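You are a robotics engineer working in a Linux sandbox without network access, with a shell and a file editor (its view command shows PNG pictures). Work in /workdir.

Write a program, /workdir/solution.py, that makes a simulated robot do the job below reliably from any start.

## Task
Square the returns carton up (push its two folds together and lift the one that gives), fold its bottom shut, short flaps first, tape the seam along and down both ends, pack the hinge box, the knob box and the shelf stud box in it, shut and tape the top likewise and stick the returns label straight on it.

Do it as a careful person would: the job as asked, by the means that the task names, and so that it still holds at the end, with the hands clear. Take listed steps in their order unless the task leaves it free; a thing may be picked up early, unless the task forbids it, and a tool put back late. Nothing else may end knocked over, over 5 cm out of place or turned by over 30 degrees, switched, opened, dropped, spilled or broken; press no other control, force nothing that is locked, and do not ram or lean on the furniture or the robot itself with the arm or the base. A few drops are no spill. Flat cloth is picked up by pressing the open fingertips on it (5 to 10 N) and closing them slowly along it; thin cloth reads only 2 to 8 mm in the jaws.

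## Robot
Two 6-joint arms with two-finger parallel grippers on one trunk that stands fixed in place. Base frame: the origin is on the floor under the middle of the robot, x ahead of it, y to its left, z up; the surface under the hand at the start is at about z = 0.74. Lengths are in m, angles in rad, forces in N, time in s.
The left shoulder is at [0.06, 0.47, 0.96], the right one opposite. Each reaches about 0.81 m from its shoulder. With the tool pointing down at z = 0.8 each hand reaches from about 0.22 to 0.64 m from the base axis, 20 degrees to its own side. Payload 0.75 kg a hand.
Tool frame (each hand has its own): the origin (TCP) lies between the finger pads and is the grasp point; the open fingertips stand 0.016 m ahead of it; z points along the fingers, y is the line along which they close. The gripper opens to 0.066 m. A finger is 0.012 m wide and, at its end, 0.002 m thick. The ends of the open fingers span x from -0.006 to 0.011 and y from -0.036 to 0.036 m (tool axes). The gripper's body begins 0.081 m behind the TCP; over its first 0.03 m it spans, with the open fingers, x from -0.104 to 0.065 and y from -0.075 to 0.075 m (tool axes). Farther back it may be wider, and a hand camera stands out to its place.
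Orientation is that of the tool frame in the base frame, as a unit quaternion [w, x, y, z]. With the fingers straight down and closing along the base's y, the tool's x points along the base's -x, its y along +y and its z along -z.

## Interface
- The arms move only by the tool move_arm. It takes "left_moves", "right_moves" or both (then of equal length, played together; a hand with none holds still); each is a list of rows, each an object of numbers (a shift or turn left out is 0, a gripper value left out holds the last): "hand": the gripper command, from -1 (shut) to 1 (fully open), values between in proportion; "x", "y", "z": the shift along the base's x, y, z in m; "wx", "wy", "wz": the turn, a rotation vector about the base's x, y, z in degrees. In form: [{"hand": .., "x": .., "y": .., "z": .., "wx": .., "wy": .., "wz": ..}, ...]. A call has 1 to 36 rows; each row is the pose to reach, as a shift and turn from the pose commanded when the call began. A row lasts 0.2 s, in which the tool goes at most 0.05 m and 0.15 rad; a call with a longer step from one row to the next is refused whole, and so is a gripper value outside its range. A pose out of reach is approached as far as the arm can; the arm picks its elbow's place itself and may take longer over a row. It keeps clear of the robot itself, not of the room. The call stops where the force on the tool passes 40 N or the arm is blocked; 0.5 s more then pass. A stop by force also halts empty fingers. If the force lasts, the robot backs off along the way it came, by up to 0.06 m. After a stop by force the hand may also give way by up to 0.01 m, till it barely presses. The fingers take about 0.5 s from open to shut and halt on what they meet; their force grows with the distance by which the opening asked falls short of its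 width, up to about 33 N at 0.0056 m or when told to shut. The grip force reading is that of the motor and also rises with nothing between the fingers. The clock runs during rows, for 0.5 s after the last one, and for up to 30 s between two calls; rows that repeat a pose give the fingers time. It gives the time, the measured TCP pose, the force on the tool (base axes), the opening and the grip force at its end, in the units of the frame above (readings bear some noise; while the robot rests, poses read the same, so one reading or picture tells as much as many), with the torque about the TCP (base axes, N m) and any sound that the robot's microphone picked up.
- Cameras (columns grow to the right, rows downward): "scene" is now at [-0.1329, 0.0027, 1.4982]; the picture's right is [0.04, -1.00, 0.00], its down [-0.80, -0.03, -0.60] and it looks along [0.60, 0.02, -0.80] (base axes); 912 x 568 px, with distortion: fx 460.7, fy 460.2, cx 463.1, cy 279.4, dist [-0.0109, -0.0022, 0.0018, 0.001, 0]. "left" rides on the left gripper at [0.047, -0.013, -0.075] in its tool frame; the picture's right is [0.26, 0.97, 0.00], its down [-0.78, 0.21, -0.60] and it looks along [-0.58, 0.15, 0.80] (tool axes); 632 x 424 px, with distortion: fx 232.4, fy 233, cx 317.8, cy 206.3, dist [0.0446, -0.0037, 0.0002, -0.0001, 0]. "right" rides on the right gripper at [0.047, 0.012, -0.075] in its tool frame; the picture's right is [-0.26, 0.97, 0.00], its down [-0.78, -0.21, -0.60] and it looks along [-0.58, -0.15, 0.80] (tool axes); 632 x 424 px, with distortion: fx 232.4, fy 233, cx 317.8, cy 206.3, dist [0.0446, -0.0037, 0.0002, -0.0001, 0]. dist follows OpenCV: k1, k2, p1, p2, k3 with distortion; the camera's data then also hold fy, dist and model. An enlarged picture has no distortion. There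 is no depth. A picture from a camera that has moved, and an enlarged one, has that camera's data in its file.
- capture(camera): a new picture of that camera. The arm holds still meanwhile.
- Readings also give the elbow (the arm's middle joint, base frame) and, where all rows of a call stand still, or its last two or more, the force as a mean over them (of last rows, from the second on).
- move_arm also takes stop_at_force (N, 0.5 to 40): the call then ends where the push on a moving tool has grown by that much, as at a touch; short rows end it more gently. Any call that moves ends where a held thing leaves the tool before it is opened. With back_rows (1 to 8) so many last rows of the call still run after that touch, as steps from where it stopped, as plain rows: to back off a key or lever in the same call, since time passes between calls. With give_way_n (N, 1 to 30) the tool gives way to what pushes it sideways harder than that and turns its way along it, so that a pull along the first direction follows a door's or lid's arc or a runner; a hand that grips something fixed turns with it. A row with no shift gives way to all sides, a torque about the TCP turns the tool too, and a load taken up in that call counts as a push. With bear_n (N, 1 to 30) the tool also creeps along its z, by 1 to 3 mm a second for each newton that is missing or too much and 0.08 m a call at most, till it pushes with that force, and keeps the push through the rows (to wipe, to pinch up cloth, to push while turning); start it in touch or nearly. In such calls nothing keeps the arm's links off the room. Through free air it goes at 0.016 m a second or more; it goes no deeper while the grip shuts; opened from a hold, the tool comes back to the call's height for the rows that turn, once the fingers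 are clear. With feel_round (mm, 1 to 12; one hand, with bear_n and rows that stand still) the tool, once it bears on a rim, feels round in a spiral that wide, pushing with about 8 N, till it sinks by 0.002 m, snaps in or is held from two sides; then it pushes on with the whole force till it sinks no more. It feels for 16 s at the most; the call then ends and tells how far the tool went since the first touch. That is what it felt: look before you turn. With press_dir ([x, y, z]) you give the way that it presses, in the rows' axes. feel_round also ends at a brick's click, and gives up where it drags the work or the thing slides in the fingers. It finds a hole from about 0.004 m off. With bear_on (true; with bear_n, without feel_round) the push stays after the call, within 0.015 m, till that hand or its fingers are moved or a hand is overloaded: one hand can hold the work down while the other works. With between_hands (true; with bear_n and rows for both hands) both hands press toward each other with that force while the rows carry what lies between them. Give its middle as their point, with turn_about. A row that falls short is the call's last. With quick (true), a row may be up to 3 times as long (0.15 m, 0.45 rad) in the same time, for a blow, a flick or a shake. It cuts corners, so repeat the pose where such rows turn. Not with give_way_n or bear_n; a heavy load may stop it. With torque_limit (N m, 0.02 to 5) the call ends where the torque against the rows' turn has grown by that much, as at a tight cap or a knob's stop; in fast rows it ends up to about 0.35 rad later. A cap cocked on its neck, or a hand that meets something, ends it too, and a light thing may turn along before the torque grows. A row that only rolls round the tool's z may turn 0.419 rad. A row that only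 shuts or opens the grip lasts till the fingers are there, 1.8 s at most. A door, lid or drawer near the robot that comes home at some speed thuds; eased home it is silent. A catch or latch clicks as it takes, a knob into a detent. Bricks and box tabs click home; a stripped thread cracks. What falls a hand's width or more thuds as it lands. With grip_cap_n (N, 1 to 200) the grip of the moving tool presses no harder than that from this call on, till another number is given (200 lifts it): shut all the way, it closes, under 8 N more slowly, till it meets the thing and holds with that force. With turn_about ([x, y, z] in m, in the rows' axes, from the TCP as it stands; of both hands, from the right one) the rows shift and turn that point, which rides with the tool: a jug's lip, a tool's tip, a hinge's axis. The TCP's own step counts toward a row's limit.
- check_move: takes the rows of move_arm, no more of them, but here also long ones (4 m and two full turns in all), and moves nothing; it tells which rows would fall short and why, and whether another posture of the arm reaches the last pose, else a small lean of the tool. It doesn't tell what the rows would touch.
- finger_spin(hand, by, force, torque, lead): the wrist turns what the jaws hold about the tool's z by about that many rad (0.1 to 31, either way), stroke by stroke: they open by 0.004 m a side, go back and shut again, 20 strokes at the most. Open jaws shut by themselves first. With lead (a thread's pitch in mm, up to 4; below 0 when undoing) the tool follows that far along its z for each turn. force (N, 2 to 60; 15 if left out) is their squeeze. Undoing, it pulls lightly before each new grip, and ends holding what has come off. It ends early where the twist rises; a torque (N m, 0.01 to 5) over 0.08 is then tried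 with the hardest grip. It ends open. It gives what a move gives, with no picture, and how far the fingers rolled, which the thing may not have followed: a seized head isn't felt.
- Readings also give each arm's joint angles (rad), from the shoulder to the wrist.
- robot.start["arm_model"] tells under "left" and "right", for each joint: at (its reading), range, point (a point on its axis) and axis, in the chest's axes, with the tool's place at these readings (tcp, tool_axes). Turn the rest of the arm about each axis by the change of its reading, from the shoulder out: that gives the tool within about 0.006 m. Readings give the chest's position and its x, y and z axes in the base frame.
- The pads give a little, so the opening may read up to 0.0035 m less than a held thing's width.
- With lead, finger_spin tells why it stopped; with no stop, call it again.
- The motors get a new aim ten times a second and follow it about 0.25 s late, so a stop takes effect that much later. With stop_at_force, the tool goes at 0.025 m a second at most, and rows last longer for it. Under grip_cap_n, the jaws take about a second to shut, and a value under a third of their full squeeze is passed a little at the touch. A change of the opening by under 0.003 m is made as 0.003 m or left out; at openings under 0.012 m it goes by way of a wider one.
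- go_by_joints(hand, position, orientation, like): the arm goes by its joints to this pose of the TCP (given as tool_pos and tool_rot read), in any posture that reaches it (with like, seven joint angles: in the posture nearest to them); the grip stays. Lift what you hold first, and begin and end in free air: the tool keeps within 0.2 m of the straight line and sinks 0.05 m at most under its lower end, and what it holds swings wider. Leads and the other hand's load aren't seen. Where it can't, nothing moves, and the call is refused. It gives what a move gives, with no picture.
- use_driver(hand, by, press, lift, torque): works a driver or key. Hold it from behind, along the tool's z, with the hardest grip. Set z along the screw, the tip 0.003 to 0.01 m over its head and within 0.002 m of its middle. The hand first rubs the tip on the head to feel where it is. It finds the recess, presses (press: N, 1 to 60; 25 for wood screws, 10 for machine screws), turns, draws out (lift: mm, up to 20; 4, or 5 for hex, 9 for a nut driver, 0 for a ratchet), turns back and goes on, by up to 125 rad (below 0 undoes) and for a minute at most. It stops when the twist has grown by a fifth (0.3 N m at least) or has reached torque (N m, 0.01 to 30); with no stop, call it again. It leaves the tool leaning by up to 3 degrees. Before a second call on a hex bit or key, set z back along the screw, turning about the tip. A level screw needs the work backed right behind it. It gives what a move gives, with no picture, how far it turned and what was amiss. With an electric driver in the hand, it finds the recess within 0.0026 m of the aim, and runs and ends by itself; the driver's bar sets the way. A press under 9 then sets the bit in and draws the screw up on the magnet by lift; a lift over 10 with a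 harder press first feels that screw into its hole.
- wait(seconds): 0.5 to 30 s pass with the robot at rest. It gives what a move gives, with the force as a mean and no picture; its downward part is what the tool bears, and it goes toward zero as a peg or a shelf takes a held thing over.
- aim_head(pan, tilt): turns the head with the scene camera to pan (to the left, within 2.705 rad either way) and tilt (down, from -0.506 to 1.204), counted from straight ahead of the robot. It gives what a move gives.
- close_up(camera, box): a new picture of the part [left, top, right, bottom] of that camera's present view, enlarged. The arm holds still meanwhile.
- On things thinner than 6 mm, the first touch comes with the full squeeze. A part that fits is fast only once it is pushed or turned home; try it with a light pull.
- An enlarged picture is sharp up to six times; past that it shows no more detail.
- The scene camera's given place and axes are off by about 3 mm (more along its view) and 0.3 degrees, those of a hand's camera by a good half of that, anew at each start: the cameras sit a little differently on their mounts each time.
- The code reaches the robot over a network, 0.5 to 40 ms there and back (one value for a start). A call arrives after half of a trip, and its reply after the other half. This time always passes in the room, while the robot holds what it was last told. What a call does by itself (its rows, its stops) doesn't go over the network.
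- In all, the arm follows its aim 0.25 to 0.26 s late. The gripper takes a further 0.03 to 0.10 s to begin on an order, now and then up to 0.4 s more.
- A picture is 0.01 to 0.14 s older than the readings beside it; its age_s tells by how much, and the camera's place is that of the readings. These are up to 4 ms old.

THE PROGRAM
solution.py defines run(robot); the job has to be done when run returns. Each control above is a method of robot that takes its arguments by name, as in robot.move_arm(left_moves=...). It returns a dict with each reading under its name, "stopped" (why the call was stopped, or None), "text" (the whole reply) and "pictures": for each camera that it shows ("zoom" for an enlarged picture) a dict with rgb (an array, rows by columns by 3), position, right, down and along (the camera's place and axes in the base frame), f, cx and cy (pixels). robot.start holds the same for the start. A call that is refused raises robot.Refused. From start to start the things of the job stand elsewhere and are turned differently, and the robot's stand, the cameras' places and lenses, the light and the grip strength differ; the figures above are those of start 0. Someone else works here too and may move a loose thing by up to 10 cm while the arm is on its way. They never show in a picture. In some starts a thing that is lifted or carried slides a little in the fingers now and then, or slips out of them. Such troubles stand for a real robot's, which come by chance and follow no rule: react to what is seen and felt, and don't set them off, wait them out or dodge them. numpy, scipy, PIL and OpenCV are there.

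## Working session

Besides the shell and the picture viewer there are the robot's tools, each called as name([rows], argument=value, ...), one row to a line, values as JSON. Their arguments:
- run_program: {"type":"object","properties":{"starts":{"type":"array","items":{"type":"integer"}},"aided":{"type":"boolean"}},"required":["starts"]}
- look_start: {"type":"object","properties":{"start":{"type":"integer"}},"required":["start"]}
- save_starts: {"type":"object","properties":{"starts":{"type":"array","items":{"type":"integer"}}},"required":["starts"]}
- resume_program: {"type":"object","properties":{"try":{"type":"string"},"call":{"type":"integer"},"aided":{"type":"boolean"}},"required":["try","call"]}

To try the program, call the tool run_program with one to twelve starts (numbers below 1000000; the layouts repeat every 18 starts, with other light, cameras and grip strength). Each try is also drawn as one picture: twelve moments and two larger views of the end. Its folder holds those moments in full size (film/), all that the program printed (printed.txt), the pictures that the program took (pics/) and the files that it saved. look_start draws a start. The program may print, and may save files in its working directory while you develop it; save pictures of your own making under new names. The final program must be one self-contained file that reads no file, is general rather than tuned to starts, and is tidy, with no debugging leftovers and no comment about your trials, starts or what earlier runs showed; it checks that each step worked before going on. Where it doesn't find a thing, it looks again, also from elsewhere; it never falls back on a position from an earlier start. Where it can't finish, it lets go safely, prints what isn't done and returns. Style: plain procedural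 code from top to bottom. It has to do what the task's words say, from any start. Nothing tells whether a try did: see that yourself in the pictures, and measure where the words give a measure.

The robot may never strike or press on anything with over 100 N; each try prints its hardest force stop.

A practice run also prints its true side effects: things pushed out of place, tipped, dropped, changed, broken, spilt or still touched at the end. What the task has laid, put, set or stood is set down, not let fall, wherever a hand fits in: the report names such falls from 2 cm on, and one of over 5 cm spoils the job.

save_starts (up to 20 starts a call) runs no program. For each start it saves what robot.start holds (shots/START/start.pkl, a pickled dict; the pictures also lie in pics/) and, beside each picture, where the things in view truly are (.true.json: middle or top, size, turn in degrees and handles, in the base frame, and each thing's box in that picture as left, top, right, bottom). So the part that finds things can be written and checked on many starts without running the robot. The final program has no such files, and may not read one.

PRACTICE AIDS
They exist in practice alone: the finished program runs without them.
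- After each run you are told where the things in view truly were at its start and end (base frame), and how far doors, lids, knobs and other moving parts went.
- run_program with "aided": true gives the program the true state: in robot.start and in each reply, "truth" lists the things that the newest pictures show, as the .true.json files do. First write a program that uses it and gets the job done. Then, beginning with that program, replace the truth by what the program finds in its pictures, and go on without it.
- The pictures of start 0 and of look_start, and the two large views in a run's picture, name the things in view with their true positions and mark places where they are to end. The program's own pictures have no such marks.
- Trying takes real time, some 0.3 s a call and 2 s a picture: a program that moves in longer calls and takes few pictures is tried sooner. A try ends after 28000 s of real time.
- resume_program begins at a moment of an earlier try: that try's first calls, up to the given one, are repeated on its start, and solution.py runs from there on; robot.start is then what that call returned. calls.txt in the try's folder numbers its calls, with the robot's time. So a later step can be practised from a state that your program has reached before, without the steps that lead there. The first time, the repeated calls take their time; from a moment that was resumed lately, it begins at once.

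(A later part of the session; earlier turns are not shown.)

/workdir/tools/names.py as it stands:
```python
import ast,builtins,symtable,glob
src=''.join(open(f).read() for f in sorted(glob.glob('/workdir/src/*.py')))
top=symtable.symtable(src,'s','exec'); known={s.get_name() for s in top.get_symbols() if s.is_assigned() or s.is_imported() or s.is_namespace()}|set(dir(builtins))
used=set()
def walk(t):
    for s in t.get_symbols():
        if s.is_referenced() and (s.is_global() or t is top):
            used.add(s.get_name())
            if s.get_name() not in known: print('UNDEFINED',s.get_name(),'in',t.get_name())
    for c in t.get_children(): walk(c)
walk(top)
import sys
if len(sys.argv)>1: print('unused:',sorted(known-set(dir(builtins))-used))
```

```bash
cd /workdir && cat b.sh && cat e.sh && cat lf.sh && ls dev tools
```

```text
#!/bin/bash
# b.sh [-r rundir call] 'plan code'  : dev build (src + harness);  b.sh final : the real program
cd /workdir
if [ "$1" = "final" ]; then cat src/*.py > solution.py; python3 -m py_compile solution.py && echo built final; exit; fi
python3 - "$@" <<'P'
import sys,pickle,base64,zlib,glob
a=sys.argv[1:]; B=0; ST=[]
while a and a[0]=='-r':
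    st=pickle.load(open(sorted(glob.glob('runs/%s*'%a[1]))[0]+'/states.pkl','rb'))[int(a[2])]; d=pickle.loads(st); r=d['reading']
    d.setdefault('misses',{'flap':0,'label':0}); st=pickle.dumps(d)
    if 'drawings' not in d:
        d['drawings']=pickle.load(open('dev/drawings.pkl','rb'))[int(a[1].split('start')[1])]; st=pickle.dumps(d)
    ST.append((int(a[2]),[float(v) for v in list(r['left_tool_pos'])+list(r['right_tool_pos'])+[r['t']/1000]],base64.b64encode(zlib.compress(st)).decode())); a=a[3:]
trace='get_bearings hang_gun shift_box drag_flat push_folds stand_up make_square lay_short_flaps sink_short_flaps arrange fold_short fold_long take_gun put_gun_back tape_seam turn_over spread_flaps pack_box take_label stick_label'
src=''.join(open(f).read() for f in sorted(glob.glob('src/*.py')))
open('solution.py','w').write(src+'\n_BASE = %d; _STATE = %r; _PLAN = %r; _TRACE = %r\n'%(B,ST,a[0] if a else '',trace)+open('dev/harness.py').read())
P
python3 -c "exec(open('solution.py').read())" && python3 tools/names.py && echo built
#!/bin/bash
# e.sh run... : events only, with the MARK before each
cd /workdir; for r in "$@"; do echo "== $r"; grep -E 'MARK|MOVED|Try|STOP|SHORT|approach|SOUND|Stopped|refused' runs/$r/log.txt | sed 's/  */ /g; s/\[ /[/g; s/ real=[0-9]*//; s/ t\[[^]]*\]//; s/ th[0-9].*//; s/array//g; s/np.float64//g; s/\(\.[0-9]\{3\}\)[0-9]*/\1/g; s/ hand out of reach, approached as far as the arm can: row [0-9]*//; s/; the commanded pose.*//; s/(the readings.*//; s/stopped in //; s/the force on the tool passed its limit at//; s/Trying again, because/TRY/' | cut -c1-${W:-130} | awk '/^MARK/{m=$2":"$3; next}{if(m!="")printf "[%s] ", m; m=""; print}'; done
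f () 
{ 
    awk -v a="$2" -v b="$3" '$0~a{f=1} f; $0~b{if(f)exit}' runs/$1/log.txt | grep -vE '^    #' | tr -s ' ' | sed 's/ real=[0-9]*//; s/ th[0-9].*//; s/\. / /g; s/\.\]/]/g; s/\[ /[/g; s/ t=[0-9]*//' | cut -c1-${W:-90}
}
dev:
bx1.py
bx2.py
clib.py
dr.py
drawings.pkl
e1.py
e10.py
e11.py
e12.py
e13.py
e14.py
e15.py
e16.py
e17.py
e18.py
e19.py
e2.py
e20.py
e21.py
e22.py
e23.py
e24.py
e25.py
e26.py
e27.py
e28.py
e29.py
e3.py
e30.py
e31.py
e32.py
e33.py
e34.py
e35.py
e36.py
e37.py
e38.py
e39.py
e4.py
e40.py
e41.py
e42.py
e43.py
e44.py
e45.py
e46.py
e5.py
e6.py
e7.py
e8.py
e9.py
fr1.py
fr2.py
g1.py
g2.py
g3.py
g4.py
g5.py
g6.py
glib.py
gs.py
gs2.py
harness.py
harness_old.py
hc1.py
hc2.py
hc3.py
hc4.py
hc5.py
hc6.py
kin.py
layouts.pkl
lb1.py
ld.py
lib0.py
mklay.py
pl1.py
pl2.py
pl3.py
pl4.py
pl5.py
pv.py
rt1.py
rt2.py
s1.py
sol105.py
src_099
src_107
src_114
src_135
src_138
src_140
su1.py
t.py
tips.pkl
vt1.py
vt2.py
vt3.py
w1.py
w2.py
wallstat.py
why.py
ws2.py
x1.py

tools:
ed.py
grid.py
last.sh
lv.py
mont.py
names.py
ortho.py
ortho0.py
rect.py
```

```bash
cd /workdir && cat src/a_base.py
```

```text
"""Squares up, packs, tapes and labels a returns carton with two arms.

Lengths are in metres and angles in degrees, joint angles in radians. A pose is
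(TCP position, tool axes as columns, gripper command or None). For the carton,
u runs along its seam and n points to the left of u. A step that cannot go on
raises RuntimeError; run() then lets go and prints what is left undone.
"""
import cv2
import numpy as np
from scipy.optimize import least_squares, minimize
from scipy.spatial.transform import Rotation

X, Y, Z = np.eye(3)
FLAT = np.array([1.0, 1.0, 0.0])
HANDS = ('left', 'right')
SIDE = {'left': 1, 'right': -1}
TABLE = 0.74

# The arm: upper arm, forearm, wrist to TCP, and the bend in the upper arm.
UPPER, FORE, TOOL, BEND = 0.3059, 0.3, 0.2, 0.1974
REACH = 0.601
TIP = np.array([0.0, 0.0, 0.016])
TIP_EDGE = np.array([0.011, 0.0, 0.016])
FINGERTIP = np.array([0.001, 0.0338, 0.015])
FINGER_END = np.array([(s * x, y, z) for s in (1, -1) for x, y, z in (
    (0.003, 0.033, 0.016), (0.003, 0.0348, 0.016), (0.0145, 0.033, -0.02), (0.0145, 0.0465, -0.02))])
GRIPPER = np.array(
    [(x, s * y, z) for s in (1, -1) for x, y, z in (
        (0.03, 0.075, -0.081), (-0.03, 0.075, -0.081), (0.03, 0.075, -0.105), (-0.03, 0.075, -0.105),
        (0, 0.075, -0.081), (0.065, 0.025, -0.075), (-0.104, 0.022, -0.081), (-0.12, 0.022, -0.14), (-0.065, 0.022, -0.1),
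        (0.04, 0.04, -0.16), (0.04, 0.04, -0.23), (-0.04, 0.04, -0.23))])
FINGERS = np.array(
    [(x, s * y, z) for s in (1, -1) for x, y, z in (
        (0.002, 0.003, 0.016), (0.002, 0.013, -0.02), (0.025, 0.018, -0.055), (-0.025, 0.018, -0.055))])

# The robot, its last readings, the commanded poses and all that has been seen.
S = {}


# ---------------------------------------------------------------- geometry

def vec(*values):
    return np.array(values, float)


def unit(v):
    return np.asarray(v, float) / np.linalg.norm(v)


def sin(degrees):
    return np.sin(np.radians(degrees))


def cos(degrees):
    return np.cos(np.radians(degrees))


def heading(degrees):
    return vec(cos(degrees), sin(degrees), 0)


def bearing(v):
    return np.degrees(np.arctan2(v[1], v[0]))


def wrap(degrees, period=360):
    return (degrees + period / 2) % period - period / 2


def turn(axis, degrees):
    return Rotation.from_rotvec(unit(axis) * np.radians(degrees)).as_matrix()


def turn_between(a, b):
    """Rotation vector (radians) that takes axes a to axes b."""
    return Rotation.from_matrix(b @ a.T).as_rotvec()


def part_turn(a, b, share):
    return Rotation.from_rotvec(turn_between(a, b) * share).as_matrix() @ a


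def at_height(p, z):
    return vec(p[0], p[1], z)


def axes(z, x):
    """Tool axes with the fingers along z and the tool's x as near to x as can be."""
    z = unit(z)
    x = unit(x - z * (x @ z))
    return np.column_stack([x, np.cross(z, x), z])


def leaning(way, lean):
    """Fingers down, tipped by lean toward the level direction way, closing across it."""
    return axes(way * sin(lean) - Z * cos(lean), -way * cos(lean) - Z * sin(lean))


def tip_at(point, R, grip=None, spot=TIP):
    """The pose that puts a spot of the tool on a point."""
    return point - R @ spot, R, grip


def shifted(pose, by):
    return pose[0] + by, pose[1], pose[2]


def gripping(pose, grip):
    return pose[0], pose[1], grip


def jaws(width):
    """Gripper command for an opening."""
    return float(np.clip(width / 0.033 - 1, -1, 1))


# ------------------------------------------------- kinematics and clearance

def shoulder(hand):
    return vec(0.06, 0.47 * SIDE[hand], 0.96)


def joints(hand, P, R):
    """Azimuth, the slopes of upper arm and forearm and the three wrist angles; and the wrist's distance."""
    wrist = P - TOOL * R[..., 2] - shoulder(hand)
    reach = np.linalg.norm(wrist, axis=-1)
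    d = np.clip(reach, 0.05, UPPER + FORE - 1e-4)
    azimuth = np.arctan2(wrist[..., 1], wrist[..., 0])
    slope = np.arctan2(np.hypot(wrist[..., 0], wrist[..., 1]), wrist[..., 2])
    upper = slope - np.arccos((UPPER ** 2 + d * d - FORE ** 2) / (2 * UPPER * d))
    fore = slope + np.arccos((FORE ** 2 + d * d - UPPER ** 2) / (2 * FORE * d))
    base = Rotation.from_euler('ZY', np.stack([azimuth, fore], -1).reshape(-1, 2)).as_matrix()
    M = np.swapaxes(base.reshape(azimuth.shape + (3, 3)), -1, -2) @ R
    return np.stack([azimuth, upper, fore, np.arctan2(M[..., 1, 2], M[..., 0, 2]),
                     np.arccos(np.clip(M[..., 2, 2], -1, 1)), np.arctan2(M[..., 2, 1], -M[..., 2, 0])], -1), reach


def tool_poses(hand, q):
    R = (Rotation.from_euler('ZY', q[:, [0, 2]]) * Rotation.from_euler('ZYZ', q[:, 3:])).as_matrix()
    out = UPPER * np.sin(q[:, 1]) + FORE * np.sin(q[:, 2])
    up = UPPER * np.cos(q[:, 1]) + FORE * np.cos(q[:, 2])
    return shoulder(hand) + np.stack([out * np.cos(q[:, 0]), out * np.sin(q[:, 0]), up], -1) + TOOL * R[..., 2], R


def block(centre, yaw, length, width, top):
    """An obstacle that stands on the table."""
    return vec(centre[0], centre[1], yaw, length / 2, width / 2, top)


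def distance(points, blocks):
    """Distance of each point from the nearest block, below zero inside."""
    nearest = np.full(points.shape[:-1], 1.0)
    for x, y, yaw, a, b, top in blocks:
        dx, dy = points[..., 0] - x, points[..., 1] - y
        gaps = np.stack([np.abs(dx * cos(yaw) + dy * sin(yaw)) - a,
                         np.abs(dy * cos(yaw) - dx * sin(yaw)) - b, points[..., 2] - top])
        nearest = np.minimum(nearest, np.sqrt((np.maximum(gaps, 0) ** 2).sum(0)) + np.minimum(gaps.max(0), 0))
    return nearest


def clearance(points, blocks, shifts):
    """Least distance of the points from the blocks, up to 0.04, for each level shift of them all."""
    least = np.full(len(shifts), 0.04)
    for one in blocks:
        low = points[points[:, 2] < one[5] + 0.04]
        if len(low) and len(shifts):
            least = np.minimum(least, distance(low + shifts[:, None], [one]).min(1))
    return least


def obstacles(*but):
    return [b for name, blocks in S['blocks'].items() if name not in but for b in blocks]


def hand_points(poses, load=()):
    """Points on the gripper, and on what it holds, for each pose."""
    clouds = []
    for p, R, grip in poses:
        fingers = FINGERS + np.sign(FINGERS) * Y * 0.0165 * (1 + (1 if grip is None else grip))
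        clouds.append(p + np.vstack([GRIPPER, fingers, np.reshape(load, (-1, 3))]) @ R.T)
    return np.array(clouds)


def ease(hand, poses, blocks=(), shifts=np.zeros((1, 3)), load=()):
    """Least margin of the poses to the arm's limits and to the blocks, for each shift of them all."""
    P = np.array([pose[0] for pose in poses]) + shifts[:, None]
    q, reach = joints(hand, P, np.array([pose[1] for pose in poses]))
    margin = np.min([REACH - reach, reach - 0.2, 0.15 * (3.0 - np.abs(q[..., 3])),
                     0.15 * (3.0 - np.abs(q[..., 5])), 0.15 * (2.17 - q[..., 4]), 0.15 * (q[..., 4] - 0.15),
                     0.15 * (1.21 + BEND - q[..., 1])], axis=(0, 2))
    hopeful = margin > -0.02
    points = hand_points(poses, load).reshape(-1, 3)
    margin[hopeful] = np.minimum(margin[hopeful], clearance(points, blocks, shifts[hopeful]))
    return margin


def easiest(hand, ways, blocks, enough=0.02):
    """The margin of the way, a list of poses, that suits the arm best, and its number; earlier ones go first."""
    margins = [min(ease(hand, way, blocks)[0], enough) for way in ways]
    return max(margins), int(np.argmax(margins))


# ------------------------------------------------------------------ motion

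def require(condition, trouble):
    if not condition:
        raise RuntimeError(trouble)


def call(control, **arguments):
    robot = S['robot']
    try:
        reply = getattr(robot, control)(**arguments)
    except robot.Refused as refusal:
        raise RuntimeError('the robot refused %s: %s' % (control, refusal))
    if 'left_tool_pos' in reply:
        S['reading'] = reply
    return reply


def as_read(hand):
    w, x, y, z = S['reading'][hand + '_tool_rot']
    return vec(*S['reading'][hand + '_tool_pos']), Rotation.from_quat([x, y, z, w]).as_matrix(), None


def offset(hand, pose, sign=1):
    """Where the hand truly is when its motors read this pose; with sign -1, what they read when it is there."""
    q = joints(hand, *pose[:2])[0]
    P, R = tool_poses(hand, np.array([q, q + sign * S['joint offsets'][hand]]))
    return pose[0] + P[1] - P[0], R[1], pose[2]


def measured(hand):
    return offset(hand, as_read(hand))


def opening(hand):
    return S['reading'][hand + '_opening']


def force(hand):
    return vec(*S['reading'][hand + '_contact_force'])


def untrimmed(hand):
    (p, R), (dp, dR) = S['command'][hand], S['trim'][hand]
    return p - dp, dR.T @ R, None


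def aim(hand, by=(0, 0, 0), grip=None):
    """The pose that the hand was last sent to, shifted by some."""
    p, R, _ = offset(hand, untrimmed(hand))
    return p + by, R, grip


def lag(hand):
    """How far the working point, the TCP or the tape gun's roller, is held back from its command."""
    spot = roller_in_hand() if S['busy'][hand] == 'tape gun' else np.zeros(3)
    (p, R), (at, has, _) = S['command'][hand], as_read(hand)
    return p - at + (R - has) @ spot


def within_reach(hand, p, R):
    wrist = p - TOOL * R[:, 2] - shoulder(hand)
    return p - wrist * max(1 - (REACH - 0.004) / np.linalg.norm(wrist), 0)


def take_stock(hands, fell_short):
    """After a stop the command is the measured pose; after a row that fell short it has to be set so."""
    for hand in hands:
        S['command'][hand], S['trim'][hand] = as_read(hand)[:2], (np.zeros(3), np.eye(3))
        if fell_short:
            try:
                call('go_by_joints', hand=hand, position=list(S['reading'][hand + '_tool_pos']),
                     orientation=list(S['reading'][hand + '_tool_rot']), like=list(S['reading'][hand + '_joint angles']))
            except RuntimeError as refusal:
                print(refusal)


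def drive(ways, speed=0.2, spin=40, **options):
    """Takes the hands through poses, as their motors read them, straight and in step. False if they stopped short."""
    rows = {hand: [] for hand in ways}
    last = {hand: S['command'][hand] for hand in ways}
    for i in range(max(map(len, ways.values()))):
        goals = {}
        for hand, way in ways.items():
            p, R, grip = way[min(i, len(way) - 1)]
            R = S['trim'][hand][1] @ R
            goals[hand] = within_reach(hand, p + S['trim'][hand][0], R), R, grip
        steps = max(1, int(np.ceil(5 * max(
            max(np.linalg.norm(p - last[hand][0]) / speed,
                np.degrees(np.linalg.norm(turn_between(last[hand][1], R))) / spin)
            for hand, (p, R, _) in goals.items()) - 1e-6)))
        for hand, (p, R, grip) in goals.items():
            p0, R0 = last[hand]
            rows[hand] += [(p0 + (p - p0) * k / steps, part_turn(R0, R, k / steps), grip) for k in range(1, steps + 1)]
            last[hand] = p, R
    for first in range(0, max(map(len, rows.values())), 36):
        arguments = {}
        for hand in ways:
            p0, R0 = S['command'][hand]
            arguments[hand + '_moves'] = [
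                dict(zip(('x', 'y', 'z', 'wx', 'wy', 'wz'), np.r_[p - p0, np.degrees(turn_between(R0, R))].tolist()),
                     **({} if grip is None else {'hand': float(grip)}))
                for p, R, grip in rows[hand][first:first + 36]]
        reply = call('move_arm', **arguments, **options)
        S['stopped'] = reply['stopped']
        if reply['stopped'] or 'short by' in reply['text']:
            take_stock(HANDS if reply['stopped'] else ways, not reply['stopped'])
            return False
        for hand in ways:
            S['command'][hand] = rows[hand][first:first + 36][-1][:2]
    return True


def move(left=None, right=None, **options):
    """Takes each hand to a pose or through a list of them."""
    return drive({hand: [offset(hand, pose, -1) for pose in (way if isinstance(way, list) else [way])]
                  for hand, way in zip(HANDS, (left, right)) if way}, **options)


def move_both(pairs, **options):
    return move([pair[0] for pair in pairs], [pair[1] for pair in pairs], **options)


def nudge(hands, by, **options):
    return move(**{hand: aim(hand, by) for hand in hands}, **options)


def grip(hands, command, squeeze=200):
    return move(**{hand: [aim(hand, grip=command)] * 5 for hand in hands}, grip_cap_n=squeeze)


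def retrim(hand, dp, dR=np.eye(3)):
    """Adds to the offset that the hand's later poses get, and gives the pose to send it to anew."""
    goal = aim(hand)
    S['trim'][hand] = S['trim'][hand][0] + dp, dR @ S['trim'][hand][1]
    return goal


def settle(hands):
    """Trims the command until the soft arm reads where it was sent."""
    for _ in range(2):
        goals = {}
        for hand in hands:
            (p, R, _), (at, has, _) = aim(hand), measured(hand)
            if np.linalg.norm(p - at) > 0.003 or np.linalg.norm(turn_between(has, R)) > 0.03:
                goals[hand] = retrim(hand, np.clip(p - at, -0.035, 0.035), R @ has.T)
        if not goals:
            return
        move(**goals)


def ease_off():
    """Drops what made up for a load; what stays makes up for the arms' own weight."""
    for hand in HANDS:
        S['trim'][hand] = Z * 0.008, S['trim'][hand][1]


def relief(hand, most):
    """The lift that eases a hand which bears down with more than this force."""
    return Z * 0.0003 * max(force(hand)[2] - most, 0)


def bear_through(pairs, most):
    """Takes both hands through their poses under a load, making up for their give. False if that passes most."""
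    for pair in pairs:
        if not move_both([pair], speed=0.06) or max(np.linalg.norm(lag(hand)) for hand in HANDS) > most:
            return False
        for hand in HANDS:
            retrim(hand, 0.7 * (aim(hand)[0] - measured(hand)[0]))
    return True


def lower(hand, pose, slack=0.009):
    """Feels its way down to a pose, making up for the arm's drift. False if something holds the hand up."""
    for _ in range(16):
        miss = pose[0] - measured(hand)[0]
        if miss[2] > -0.002 or lag(hand)[2] < -0.015 or force(hand)[2] > 18:
            break
        move(**{hand: (aim(hand)[0] + miss * FLAT * 0.7 + Z * max(miss[2], -0.009), pose[1], None)}, speed=0.05)
    retrim(hand, aim(hand)[0] - measured(hand)[0])
    return miss[2] > -slack


def posture(hand, pose, bent_back=False):
    """Joint angles for a pose, with the wrist bent the usual way or back."""
    q = joints(hand, *pose[:2])[0]
    return np.r_[q[:3], q[3] - np.pi * np.sign(q[3]), -q[4], q[5] - np.pi * np.sign(q[5])] if bent_back else q


def swing(hand, a, b):
    """Poses, a row apart, from one posture to another with all joints turning evenly."""
    P, R = tool_poses(hand, np.linspace(a, b, 101))
    turns = Rotation.from_matrix(R[1:] @ np.swapaxes(R[:-1], 1, 2)).magnitude()
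    rows = np.cumsum(np.r_[0, np.maximum(np.linalg.norm(np.diff(P, axis=0), axis=1) / 0.045, turns / 0.14)])
    shares = np.interp(np.linspace(0, rows[-1], int(rows[-1]) + 2)[1:], rows, np.linspace(0, 1, 101))
    return [(p, R, None) for p, R in zip(*tool_poses(hand, a + np.outer(shares, b - a)))]


def raised(hand, pose, by):
    """The pose lifted, and drawn in toward the shoulder as far as the reach demands."""
    wrist = pose[0] + Z * by - TOOL * pose[1][:, 2] - shoulder(hand)
    excess = np.hypot(*wrist[:2]) - np.sqrt(max((REACH - 0.005 - 0.15 * by) ** 2 - wrist[2] ** 2, 0.04))
    return shifted(pose, Z * by - unit(wrist * FLAT) * max(excess, 0)) if by else pose


def route(hand, goal):
    """A way to the goal over all obstacles: back and up as far as needed, across and down."""
    start, load, bent_back = untrimmed(hand), S['load'][hand], S['reading'][hand + '_joint angles'][5] < 0
    blocks = obstacles() + [block(X, 0, 4, 4, TABLE)]
    room = lambda clouds: distance(clouds, blocks).min(1)
    thirds = lambda rows: np.concatenate([rows[:-1] + np.diff(rows, axis=0) * k / 3 for k in (1, 2, 3)])
    lifts = ((0, 0), (0.05, 0), (0.04, 0.04), (0.1, 0), (0.1, 0.04), (0.17, 0), (0.16, 0.04), (0.25, 0))
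    best = None
    for ends in sorted(((a, b) for a in lifts for b in lifts), key=np.sum):
        over = [raised(hand, shifted(pose, -back * pose[1][:, 2]), up) for pose, (up, back) in zip((start, goal), ends)]
        stations = [posture(hand, start, bent_back), posture(hand, over[0], bent_back),
                    posture(hand, over[1]), posture(hand, goal)]
        way = [start] + [pose for a, b in zip(stations, stations[1:]) if (a != b).any() for pose in swing(hand, a, b)] + [goal]
        places = thirds(np.array([pose[0] for pose in way]))
        wanted = [room(hand_points([pose], load)) - 0.004 + 0.25 * np.linalg.norm((places - pose[0]) * FLAT, axis=1)
                  for pose in (start, goal)]
        trailing = np.clip(places[:, 2] - max(start[0][2], goal[0][2]), 0, 0.015)[:, None, None] * Z
        lack = np.maximum(np.minimum(np.minimum(*wanted), 0.03) - room(thirds(hand_points(way, load)) - trailing), 0)
        fault = np.linalg.norm(lack) - 3 * min(ease(hand, over)[0] + 0.02, 0)
        if best is None or fault < best[0] - 0.002:
            best = fault, way
        if fault < 0.002:
            break
    return [gripping(pose, goal[2]) for pose in best[1][1:]]


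def travel(left=None, right=None, exact=True):
    """Brings the hands to poses in free air; where an arm falls short of a row, it goes on from there."""
    goals = {hand: goal for hand, goal in zip(HANDS, (left, right)) if goal}
    for _ in range(3):
        for hand in goals:
            S['trim'][hand] = Z * (GUN_SAG if S['busy'][hand] == 'tape gun' else 0), np.eye(3)
        if drive({hand: route(hand, offset(hand, goal, -1)) for hand, goal in goals.items()}, 0.24, 42):
            return settle(goals if exact else [])
        require(not any(word in str(S['stopped']) for word in ('force', 'something')), 'an arm has met something on its way')
    require(all(np.linalg.norm(measured(hand)[0] - goal[0]) < 0.025 for hand, goal in goals.items()), 'an arm falls short')


def rest_pose(hand):
    out = heading(35 * SIDE[hand])
    return at_height(shoulder(hand) + out * 0.27, 1.03), leaning(out, 0), 1


def stand_clear(hands=HANDS):
    if hands:
        travel(**{hand: rest_pose(hand) for hand in hands}, exact=False)


def press(hands, depth, most=0.08):
    """Lowers the hands from free air until each has stalled and is held back by depth. False if one meets nothing.

    An arm at rest may stick for the first 0.02 of its command, so that much is not taken for a touch.
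    """
    held, step = {hand: -0.02 for hand in hands}, max(depth / 2, 0.004)
    for _ in range(int(most / step) + 1):
        steps = {hand: np.clip(depth - held[hand], 0.003, step) for hand in hands
                 if (held[hand] < depth - 0.001 or lag(hand)[2] > -depth / 2) and force(hand)[2] < 22}
        if not steps:
            return True
        before = {hand: lag(hand)[2] for hand in steps}
        if not move(**{hand: aim(hand, -Z * steps[hand]) for hand in steps}, speed=0.05):
            break
        for hand in steps:
            grown = before[hand] - lag(hand)[2]
            held[hand] = held[hand] + grown if grown > steps[hand] * 0.45 or held[hand] > 0.006 else 0
    return False


def pinch_between(way, depth):
    """Brings the hands together, the right one along way, until what is between them holds them back by depth."""
    held = 0
    for _ in range(8):
        before = (lag('right') - lag('left')) @ way
        move(aim('left', -way * 0.003), aim('right', way * 0.003), speed=0.05)
        grown = (lag('right') - lag('left')) @ way - before
        held = held + grown if grown > 0.0036 or held > 0.005 else 0
        if held > depth:
            return


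def start_up(robot):
    S.update(robot=robot, reading=robot.start, load={hand: () for hand in HANDS},
             busy={hand: None for hand in HANDS}, misses={'flap': 0, 'label': 0})
    S['gun in hand'], S['gun astray'], S['flaps'] = GUN_AS_TAKEN, False, (0, 0)
    S['eye offsets'], S['joint offsets'] = np.zeros(6), {hand: np.zeros(6) for hand in HANDS}
    S['command'] = {hand: as_read(hand)[:2] for hand in HANDS}
    S['trim'] = {hand: (np.zeros(3), np.eye(3)) for hand in HANDS}
    S['blocks'] = {'robot': [block((-0.1, 0), 0, 0.57, 1.4, 0.83)]
                   + [block(shoulder(hand), 0, 0.14, 0.14, 1.0) for hand in HANDS]}
```

```bash
cd /workdir && cat src/c_poses.py src/d_places.py
```

```text
# ------------------------------------------------------ poses for the steps
# Each function gives poses, or (left, right) pairs of them, for a carton whose middle is at O and whose seam
# has the heading yaw. The same poses serve to choose the places to work at and to do the work.

def dragging(hand, point, lean, swerve=0):
    """Shut fingertips on a point, leaning out from the shoulder."""
    return tip_at(point, leaning(heading(bearing(point - shoulder(hand)) + swerve), lean), -1, TIP_EDGE)


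def showing(hand, x, y, way, lean, roll):
    """Open fingers over the table, side on to the head."""
    side = SIDE[hand]
    return tip_at(vec(x, y * side - 0.05, 0.875), leaning(heading(way * side), lean) @ turn(Z, roll * side), 1)


def on_box(centre, way, lean, above, grip):
    """Fingers astride a box whose length lies along way."""
    return tip_at(at_height(centre, TABLE + 0.015 + above) + way * 0.017, leaning(way, lean), grip)


def at_folds(F, yaw, gap, skew=0):
    """Open fingertips against the two folds of the lying carton, whose walls stand at skew."""
    u, share = heading(yaw), max(skew - 25, 0) / 65
    return (tip_at(F - u * (0.185 + gap), leaning(u, 45 + 5 * share), 1),
            tip_at(F + u * (0.035 + gap + 0.15 * cos(skew)) + Z * 0.15 * sin(skew), leaning(-u, 30 + 25 * share), 1))


def on_flap(hinge, yaw, rise, grip):
    """Pinches a flap that points from its hinge toward the robot, risen by some degrees."""
    along = Z * sin(rise) - heading(yaw + 90) * cos(rise)
    return hinge + along * 0.055, axes(-along, heading(yaw)), grip


def upper_hinge(F, yaw, skew):
    """Where the upper bottom flap of the lying tube is hinged."""
    return F + heading(yaw) * (0.15 * cos(skew) - 0.075) - heading(yaw + 90) * 0.05 + Z * (0.004 + 0.15 * sin(skew))


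def standing_up(O, skew):
    """Carries the upper bottom flap of the lying tube up and over, so that it comes to stand around O."""
    height = 0.15 * sin(skew)
    feet = at_height(O, TABLE) - X * height / 2 - Y * 0.04 * cos(skew)
    radius, last = np.hypot(0.175, height), np.degrees(np.arctan2(0.175, -height))
    return [on_flap(feet + (Z * sin(a) - X * cos(a)) * radius, -90, rise, -1)
            for a, rise in zip(np.linspace(75, last, 5), np.linspace(75, 88, 5))]


def short_flap_pinch(O, yaw, skew, lean, grip, bends=(0, 0)):
    """Fingers astride both short flaps of the standing tube, which are bent inward by some degrees."""
    u, e = heading(yaw), heading(yaw + skew)
    pair = []
    for s, bend in zip((-1, 1), bends):
        out = np.cross(e, Z) * s
        along = Z * cos(lean) + out * sin(lean)
        pair.append((O + u * s * 0.1115 - e * 0.015 + Z * 0.048 + (Z * cos(bend) - out * sin(bend)) * 0.055,
                     turn(np.cross(e, along), 22) @ axes(-along, -e), grip))
    return pair


def folding(O, way, half, angle, radius, lean):
    """Open fingers on the backs of two facing flaps that stand at an angle; way runs from the left to the right one."""
    spot = vec(-0.006 + 0.017 * np.clip((angle - 30) / 50, 0, 1), 0, 0.016)
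    return [tip_at(O + Z * 0.05 - inward * half + (inward * sin(angle) + Z * cos(angle)) * radius
                   + (Z * sin(angle) - inward * cos(angle)) * 0.0035, leaning(inward, lean), 1, spot)
            for inward in (way, -way)]


def first_folds(O, yaw):
    return [folding(O - Z * 0.002, heading(yaw), 0.11, *stage) for stage in (
        (-25, 0.062, 38), (15, 0.062, 38), (35, 0.06, 38), (55, 0.055, 38), (75, 0.05, 38), (110, 0.042, 38),
        (138, 0.04, 32))]


def deep_folds(O, yaw):
    """Shut fingertips push the short flaps on, down between the standing long ones and out toward their walls."""
    u, n = heading(yaw), heading(yaw + 90)
    return [[tip_at(O + Z * 0.0475 + n * 0.03 - inward * 0.11 + (inward * sin(angle) + Z * cos(angle)) * radius
                    + (Z * sin(angle) - inward * cos(angle)) * 0.005, axes(n * 0.32 + inward * slant - Z, -n), -1)
             for inward in (u, -u)] for angle, radius, slant in (
        (40, 0.055, 0.35), (70, 0.05, 0.35), (95, 0.047, 0.32), (120, 0.043, 0.24), (145, 0.04, 0.12), (170, 0.04, 0.03))]


def closing(O, yaw, angle, backer=None):
    """Open fingers on the backs of both long flaps; a backer stays against its wall instead."""
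    return [folding(O + Z * 0.001 + heading(yaw) * 0.01, heading(yaw - 90), 0.075,
                    *((0, -0.015, 45) if hand == backer else (angle, 0.064 - angle * 1e-4, 55)))[i]
            for i, hand in enumerate(HANDS)]


def turning(O, yaw, corner, gap, shut=True):
    """Open fingers astride two opposite corners; corner is the heading in which the left one of these points.

    The hands lie flatter and lower on a carton that is not shut, to keep off its standing flaps.
    """
    u, n, out = heading(yaw), heading(yaw + 90), heading(corner)
    lean, height = (38, 0.025) if shut else (58, -0.005)
    swerve = np.clip(90 - corner, -28, 28)
    spot = u * HALF_LONG * np.sign(out @ u) + n * HALF_WIDE * np.sign(out @ n) + out * gap - heading(corner - swerve) * 0.033
    way, middle = heading(corner + swerve), O + Z * height
    return tip_at(middle + spot, leaning(-way, lean), 1), tip_at(middle - spot, leaning(way, lean), 1)


def turning_round(O, shut=True):
    """The ends of the strokes that turn the carton all the way round."""
    return [turning(O, corner - side, corner, 0.02, shut) for corner in (44, 136) for side in (45, 135)]


def lid(O):
    """The middle of the carton's shut upper face."""
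    return O + Z * 0.055


def on_lid(O, yaw, along, across, above, hand, grip):
    """Fingertips on the shut long flaps, reaching in from the hand's side."""
    n = heading(yaw + 90)
    return tip_at(lid(O) + heading(yaw) * along + n * across + Z * above, leaning(-n * SIDE[hand], 58), grip, TIP_EDGE)


def holding_seam(O, yaw, above):
    """The left fingers come down along the swing of their flap, lie across the near half of the seam and keep both flaps down."""
    return on_lid(O, yaw, -0.071, max(0.4 * above - 0.029, -0.021), above, 'left', 0)


def backing(O, yaw, gap):
    """The open left fingertips stand behind the near wall, opposite the tape gun's roller."""
    u = heading(yaw)
    return tip_at(lid(O) - u * (HALF_LONG + gap) - Z * 0.03, leaning(u, 28), 1, vec(-0.006, 0, 0.016))


def gun_axes(yaw, tilt):
    nose = heading(yaw) * cos(tilt) - Z * sin(tilt)
    top = heading(yaw) * sin(tilt) + Z * cos(tilt)
    return np.column_stack([nose, top, np.cross(nose, top)])


def gun_in_hand():
    """The gun's middle and axes in the right tool's frame."""
    return S['gun in hand']


def roller_in_hand():
    offset, in_hand = gun_in_hand()
    return offset + in_hand @ ROLLER


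def gun_load():
    offset, in_hand = gun_in_hand()
    return offset + np.vstack([gun_parts()['roll'][::3], gun_parts()['roller'][::5]]) @ in_hand.T


def holding_gun(point, R, spot=ROLLER):
    """The right hand's pose that gives the gun the axes R and puts a spot of it on a point."""
    offset, in_hand = gun_in_hand()
    return tip_at(point, R @ in_hand.T, -1, offset + in_hand @ spot)


def rolling_up(gun, swerve):
    """From the gun on its side, the right hand rolls it upright on its nose, and lifts it."""
    middle, R = lying_gun(*gun)
    nose, upright = middle + R @ NOSE, gun_axes(swerve, 40)
    return ([holding_gun(nose + Z * 0.005 * min(share * 10, 1), part_turn(R, upright, share), NOSE)
             for share in np.linspace(0, 0.7, 8)] + [holding_gun(nose + vec(-0.05, 0, 0.08), upright, NOSE)])


def hanging(gun, goal, side, lean):
    """The right hand lifts the gun by its handle's end, and lowers it at goal so that its nose trails and it lies down."""
    (middle, R), (there, Q) = lying_gun(*gun), lying_gun(*goal)
    down = leaning(Q[:, 0] * side * gun[3] * goal[3], 0)
    return ([(middle + R @ GUN_END + Z * up, leaning(R[:, 0] * side, lean), -1) for up in (-0.005, 0.15, 0.31)]
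            + [(there + Q @ (GUN_END + X * on) + Z * up, turn(np.cross(Q[:, 0], Z), tilt) @ down, -1) for on, up, tilt in (
                (0.2, 0.3, 0), (0.2, 0.29, 40), (0.13, 0.262, 40), (0.06, 0.24, 40), (-0.02, 0.19, 35), (-0.02, 0.12, 20), (0, 0, 0))])


def taping(O, yaw, along, above, tilt=96):
    """The gun, nose down, with its roller's axle this far along the seam and over the lid.

    At the usual tilt the push on the lid shows as a torque on the grip, but not as one that pries it open.
    """
    return holding_gun(lid(O) + heading(yaw) * along + Z * above, gun_axes(yaw, tilt))


def rolling_over(O, yaw, roll, gap, pitch):
    """The left fingertips are the pivot; the open right hand rolls the carton by the other long wall.

    Only the very ends of the fingers grip on card, so the right hand has to stay nearly square to the wall.
    """
    n, up = heading(yaw + 90), Z * cos(roll) + heading(yaw) * sin(roll)
    R, middle = axes(n * cos(pitch) - up * sin(pitch), -up * cos(pitch) - n * sin(pitch)), O + up * 0.016
    return (tip_at(middle + n * (HALF_WIDE + gap) + Z * 0.004, leaning(heading(yaw * 0.5 - 80), 62), -1),
            tip_at(middle - n * (HALF_WIDE + gap), R, 1, vec(0.002, 0, 0.016)))


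def flipping(start, end, yaw, gap=0):
    high = at_height(start, 0.945), at_height(end, 0.935)
    stages = ([(start, 180, -10)] + [(high[0] + (high[1] - high[0]) * k, 180 - 180 * k, 6 * k - 3) for k in np.linspace(0, 1, 13)]
              + [(end + Z * 0.02, 0, 5), (end, 0, 7)])
    return [rolling_over(O, yaw, roll, gap, pitch) for O, roll, pitch in stages]


def beside(O, yaw, across, above, lean):
    """Open fingertips at both sides of the seam."""
    n = heading(yaw + 90)
    return [tip_at(O + Z * above + n * s * across, leaning(-n * s, lean), 1) for s in (1, -1)]


def spreading(O, yaw):
    return [beside(O, yaw, *stage) for stage in (
        (0.04, 0.15, 45), (0.04, 0.103, 42), (0.09, 0.098, 40), (0.115, 0.078, 35), (0.12, 0.053, 32), (0.117, 0.03, 30))]


def in_carton(O, yaw, along, above, across=0):
    """The left hand with a box across the open carton, this far above its floor; near an end it leans off the flap."""
    n = heading(yaw + 90)
    middle = O + heading(yaw) * along + n * (across - 0.003)
    p, R, _ = on_box(middle, -n, 16, 0.007 + above, None)
    lean = turn(n, 600 * (np.clip(along, -0.027, 0.027) - along))
    return at_height(middle, p[2]) + lean @ ((p - middle) * FLAT), lean @ R, None


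def entering(O, yaw):
    """The left hand brings a box in over the spread long flap, between the standing short ones."""
    return [in_carton(O, yaw, 0, above, across) for above, across in ((0.175, 0.2), (0.17, 0.07), (0.125, 0))]


def short_folds(O, yaw):
    """Shut fingertips reach in from the sides: the left behind the near flap, the right behind the far one."""
    u = heading(yaw)
    stages = [(angle, np.interp(angle, (50, 130), (0.058, 0.046)), np.interp(angle, (0, 140), (45, 20)))
              for angle in (-30, *range(0, 161, 10))]
    return [[tip_at(O + Z * 0.0475 - inward * 0.11 + (inward * sin(angle) + Z * cos(angle)) * radius
                    + (Z * sin(angle) - inward * cos(angle)) * 0.006, leaning(heading(yaw + way), lean), -1)
             for inward, way in ((u, -65), (-u, 82))] for angle, radius, lean in stages]


def long_folds(O, yaw):
    """The long flaps are started from outside, those of the top from below, as they have been spread."""
    start = ([closing(O, yaw, -45)] if O[2] == BOTTOM_UP else
             [beside(O, yaw, *stage) for stage in ((0.175, 0.06, 55), (0.135, 0.068, 55), (0.11, 0.098, 55))])
    return start + [closing(O, yaw, angle) for angle in range(0, 33, 4)]


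def holding_label(point, yaw, pitch, grip):
    """The left hand, closing up and down, with its fingers pitched down along the heading yaw."""
    z = heading(yaw) * cos(pitch) - Z * sin(pitch)
    return point, axes(z, heading(yaw + 90)), grip


def at_feeder(label, along, above, pitch, swerve):
    """Half open fingertips, one over the other, this far in from the label's free end."""
    centre, yaw = label
    R = holding_label(centre, yaw + swerve, pitch, None)[1]
    return tip_at(centre + heading(yaw) * (along - LABEL_LONG / 2) + Z * above, R, 0.4)


def label_spot(O, yaw):
    return lid(O) + heading(yaw + 90) * 0.03


def dabbing(point, yaw):
    return tip_at(point, leaning(heading(yaw + 90), 30), -1, TIP_EDGE)


# ---------------------------------------------------------- places to work
# For a carton over the origin with its seam at some heading, each to_... function gives what a step needs:
# the poses of the left hand, those of the right hand, points that the carton and the tape gun take up,
# and how far behind the table's near edge the carton's middle has to lie. Any further items are ways of a hand
# to something else, of which the carton has to leave one open.

PLACES = np.array([(x, y, 0) for x in np.arange(0.31, 0.52, 0.01) for y in np.arange(-0.3, 0.1, 0.01)])
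SEAM_YAWS = (-20, -30, -10, 0, 10)
SETBACK = {BOTTOM_UP: 0.115, UPRIGHT: 0.085}
LYING, BOTTOM, TOP = Z * TABLE, Z * BOTTOM_UP, Z * UPRIGHT


def footprint(yaw, half_long=HALF_LONG, half_wide=HALF_WIDE):
    return [heading(yaw) * a * half_long + heading(yaw + 90) * b * half_wide + Z * 0.75
            for a in np.linspace(-1, 1, 7) for b in np.linspace(-1, 1, 5)]


def to_square(yaw):
    left, right = zip(at_folds(LYING, yaw, 0.022), at_folds(LYING, yaw, 0, 40), at_folds(LYING, yaw, 0, 88))
    pinch = on_flap(upper_hinge(LYING, yaw, 48), yaw, 45, 0.6)
    return left, right + (pinch, shifted(pinch, -0.03 * pinch[1][:, 2])), footprint(yaw, 0.185, 0.125), 0.06


def to_stand(yaw):
    left, right = short_flap_pinch(BOTTOM, yaw, 48, 15, 0.6)
    return [left], [right] + standing_up(BOTTOM, 48), footprint(yaw, 0.165, 0.07), 0.09


def to_fold_short(yaw):
    pairs = [short_flap_pinch(BOTTOM, yaw, skew, 4, -1) for skew in (70, 90, 120, 150)]
    return (*zip(*pairs, *first_folds(BOTTOM, yaw), *deep_folds(BOTTOM, yaw)), footprint(yaw), 0.1)


def to_turn(z, shut):
    disc = [point for yaw in range(0, 180, 30) for point in footprint(yaw, HALF_LONG + 0.01, HALF_WIDE + 0.008)]
    return lambda yaw: (*zip(*turning_round(Z * z, shut)), disc, SETBACK[z])


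def to_tape(z):
    def needs(yaw):
        poses = [taping(Z * z, yaw, *spot) for spot in ((-0.015, 0.012), (0.11, 0.06), (0.155, 0.05, WALL_TILT), (0.155, -0.045, WALL_TILT))]
        gun = hand_points(poses, gun_load())[:, len(GRIPPER) + len(FINGERS):].reshape(-1, 3)
        return [holding_seam(Z * z, yaw, 0), backing(Z * z, yaw, 0.015)], poses, footprint(yaw) + list(gun), SETBACK[z]
    return needs


def to_shut(z):
    def needs(yaw):
        left, right = zip(*long_folds(Z * z, yaw)[::2], *[closing(Z * z, yaw, angle, hand) for angle in (60, 90) for hand in HANDS])
        hold, tape, solid, setback = to_tape(z)(yaw)
        return [*left, *hold, holding_seam(Z * z, yaw, 0.075)], [*right, *tape], solid, setback
    return needs


def to_lift(yaw):
    return (*zip(*flipping(BOTTOM, TOP, yaw)[:2]), footprint(yaw), 0.11)


def to_pack(yaw):
    left, right = zip(*flipping(BOTTOM, TOP, yaw)[1:], *spreading(TOP, yaw), *short_folds(TOP, yaw)[::2])
    boxes = [in_carton(TOP, yaw, along, above) for _, along, above in PACKING] + entering(TOP, yaw)[1:]
    legs = [heading(yaw) * 0.17 * cos(a) + heading(yaw + 90) * side * HALF_WIDE + Z * (0.937 + 0.17 * sin(a))
            for a in (-40, -20, 0, 20) for side in (-1, 1)]
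    shut_left, shut_right, solid, setback = to_shut(UPRIGHT)(yaw)
    return list(left) + boxes + shut_left, list(right) + shut_right, solid + legs, setback


def to_label(yaw):
    spot, u = label_spot(TOP, yaw), heading(yaw)
    return ([holding_label(spot - u * back + Z * above, yaw, 20, -1) for back, above in ((0.055, 0.08), (0.085, 0.01))],
            [dabbing(spot + u * along, yaw) for along in (-0.04, 0.05)], footprint(yaw), 0.085, *label_ways())


def margin(needs, yaw, blocks, places):
    left, right, solid, setback, *passages = needs(yaw)
    margins = [clearance(np.array(solid), blocks, places), places[:, 0] - S['near edge'] - setback]
    if passages:
        carton = [block(TOP, yaw, 2 * HALF_LONG, 2 * HALF_WIDE, lid(TOP)[2])]
        margins.append(np.max([clearance(hand_points(way).reshape(-1, 3), carton, -places) for way in passages], axis=0))
    return np.min(margins + [ease(hand, poses, blocks, places) for hand, poses in zip(HANDS, (left, right)) if poses], axis=0)


def choose(needs, yaws, here, blocks):
    """The place near here and the heading that suit a step best, and the margin that they leave."""
    best = None
    for rank, yaw in enumerate(yaws):
        margins = margin(needs, yaw, blocks, PLACES)
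        scores = np.minimum(margins, 0.025) - 0.05 * np.linalg.norm(PLACES - here * FLAT, axis=1) - 0.001 * rank
        if best is None or scores.max() > best[0]:
            best = scores.max(), PLACES[scores.argmax()], yaw, margins[scores.argmax()]
    return best[1:]


def suits(needs, O, yaw, best):
    """Whether the step can as well be done where the carton is."""
    return margin(needs, yaw, obstacles('carton'), (O * FLAT)[None])[0] > min(0.012, best - 0.006)


def plan_work():
    """Notes the room that the work on the carton will take, so that the boxes can be kept out of it."""
    blocks = obstacles('carton', *BOXES)
    here, yaw = S['carton']
    cloud = []
    for needs, yaws in ((to_square, (-90, -80, -100)), (to_stand, [-90]), (to_fold_short, [-90]),
                        (to_turn(BOTTOM_UP, False), [0]), (to_shut(BOTTOM_UP), SEAM_YAWS),
                        (to_turn(BOTTOM_UP, True), [0]), (to_pack, SEAM_YAWS)):
        here, yaw, _ = choose(needs, yaws, here, blocks)
        left, right, solid, _ = needs(yaw)
        cloud += [here + solid, here + hand_points(list(left) + list(right)).reshape(-1, 3)]
    S['work room'] = np.vstack(cloud)
    S['packing place'] = here, yaw
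```

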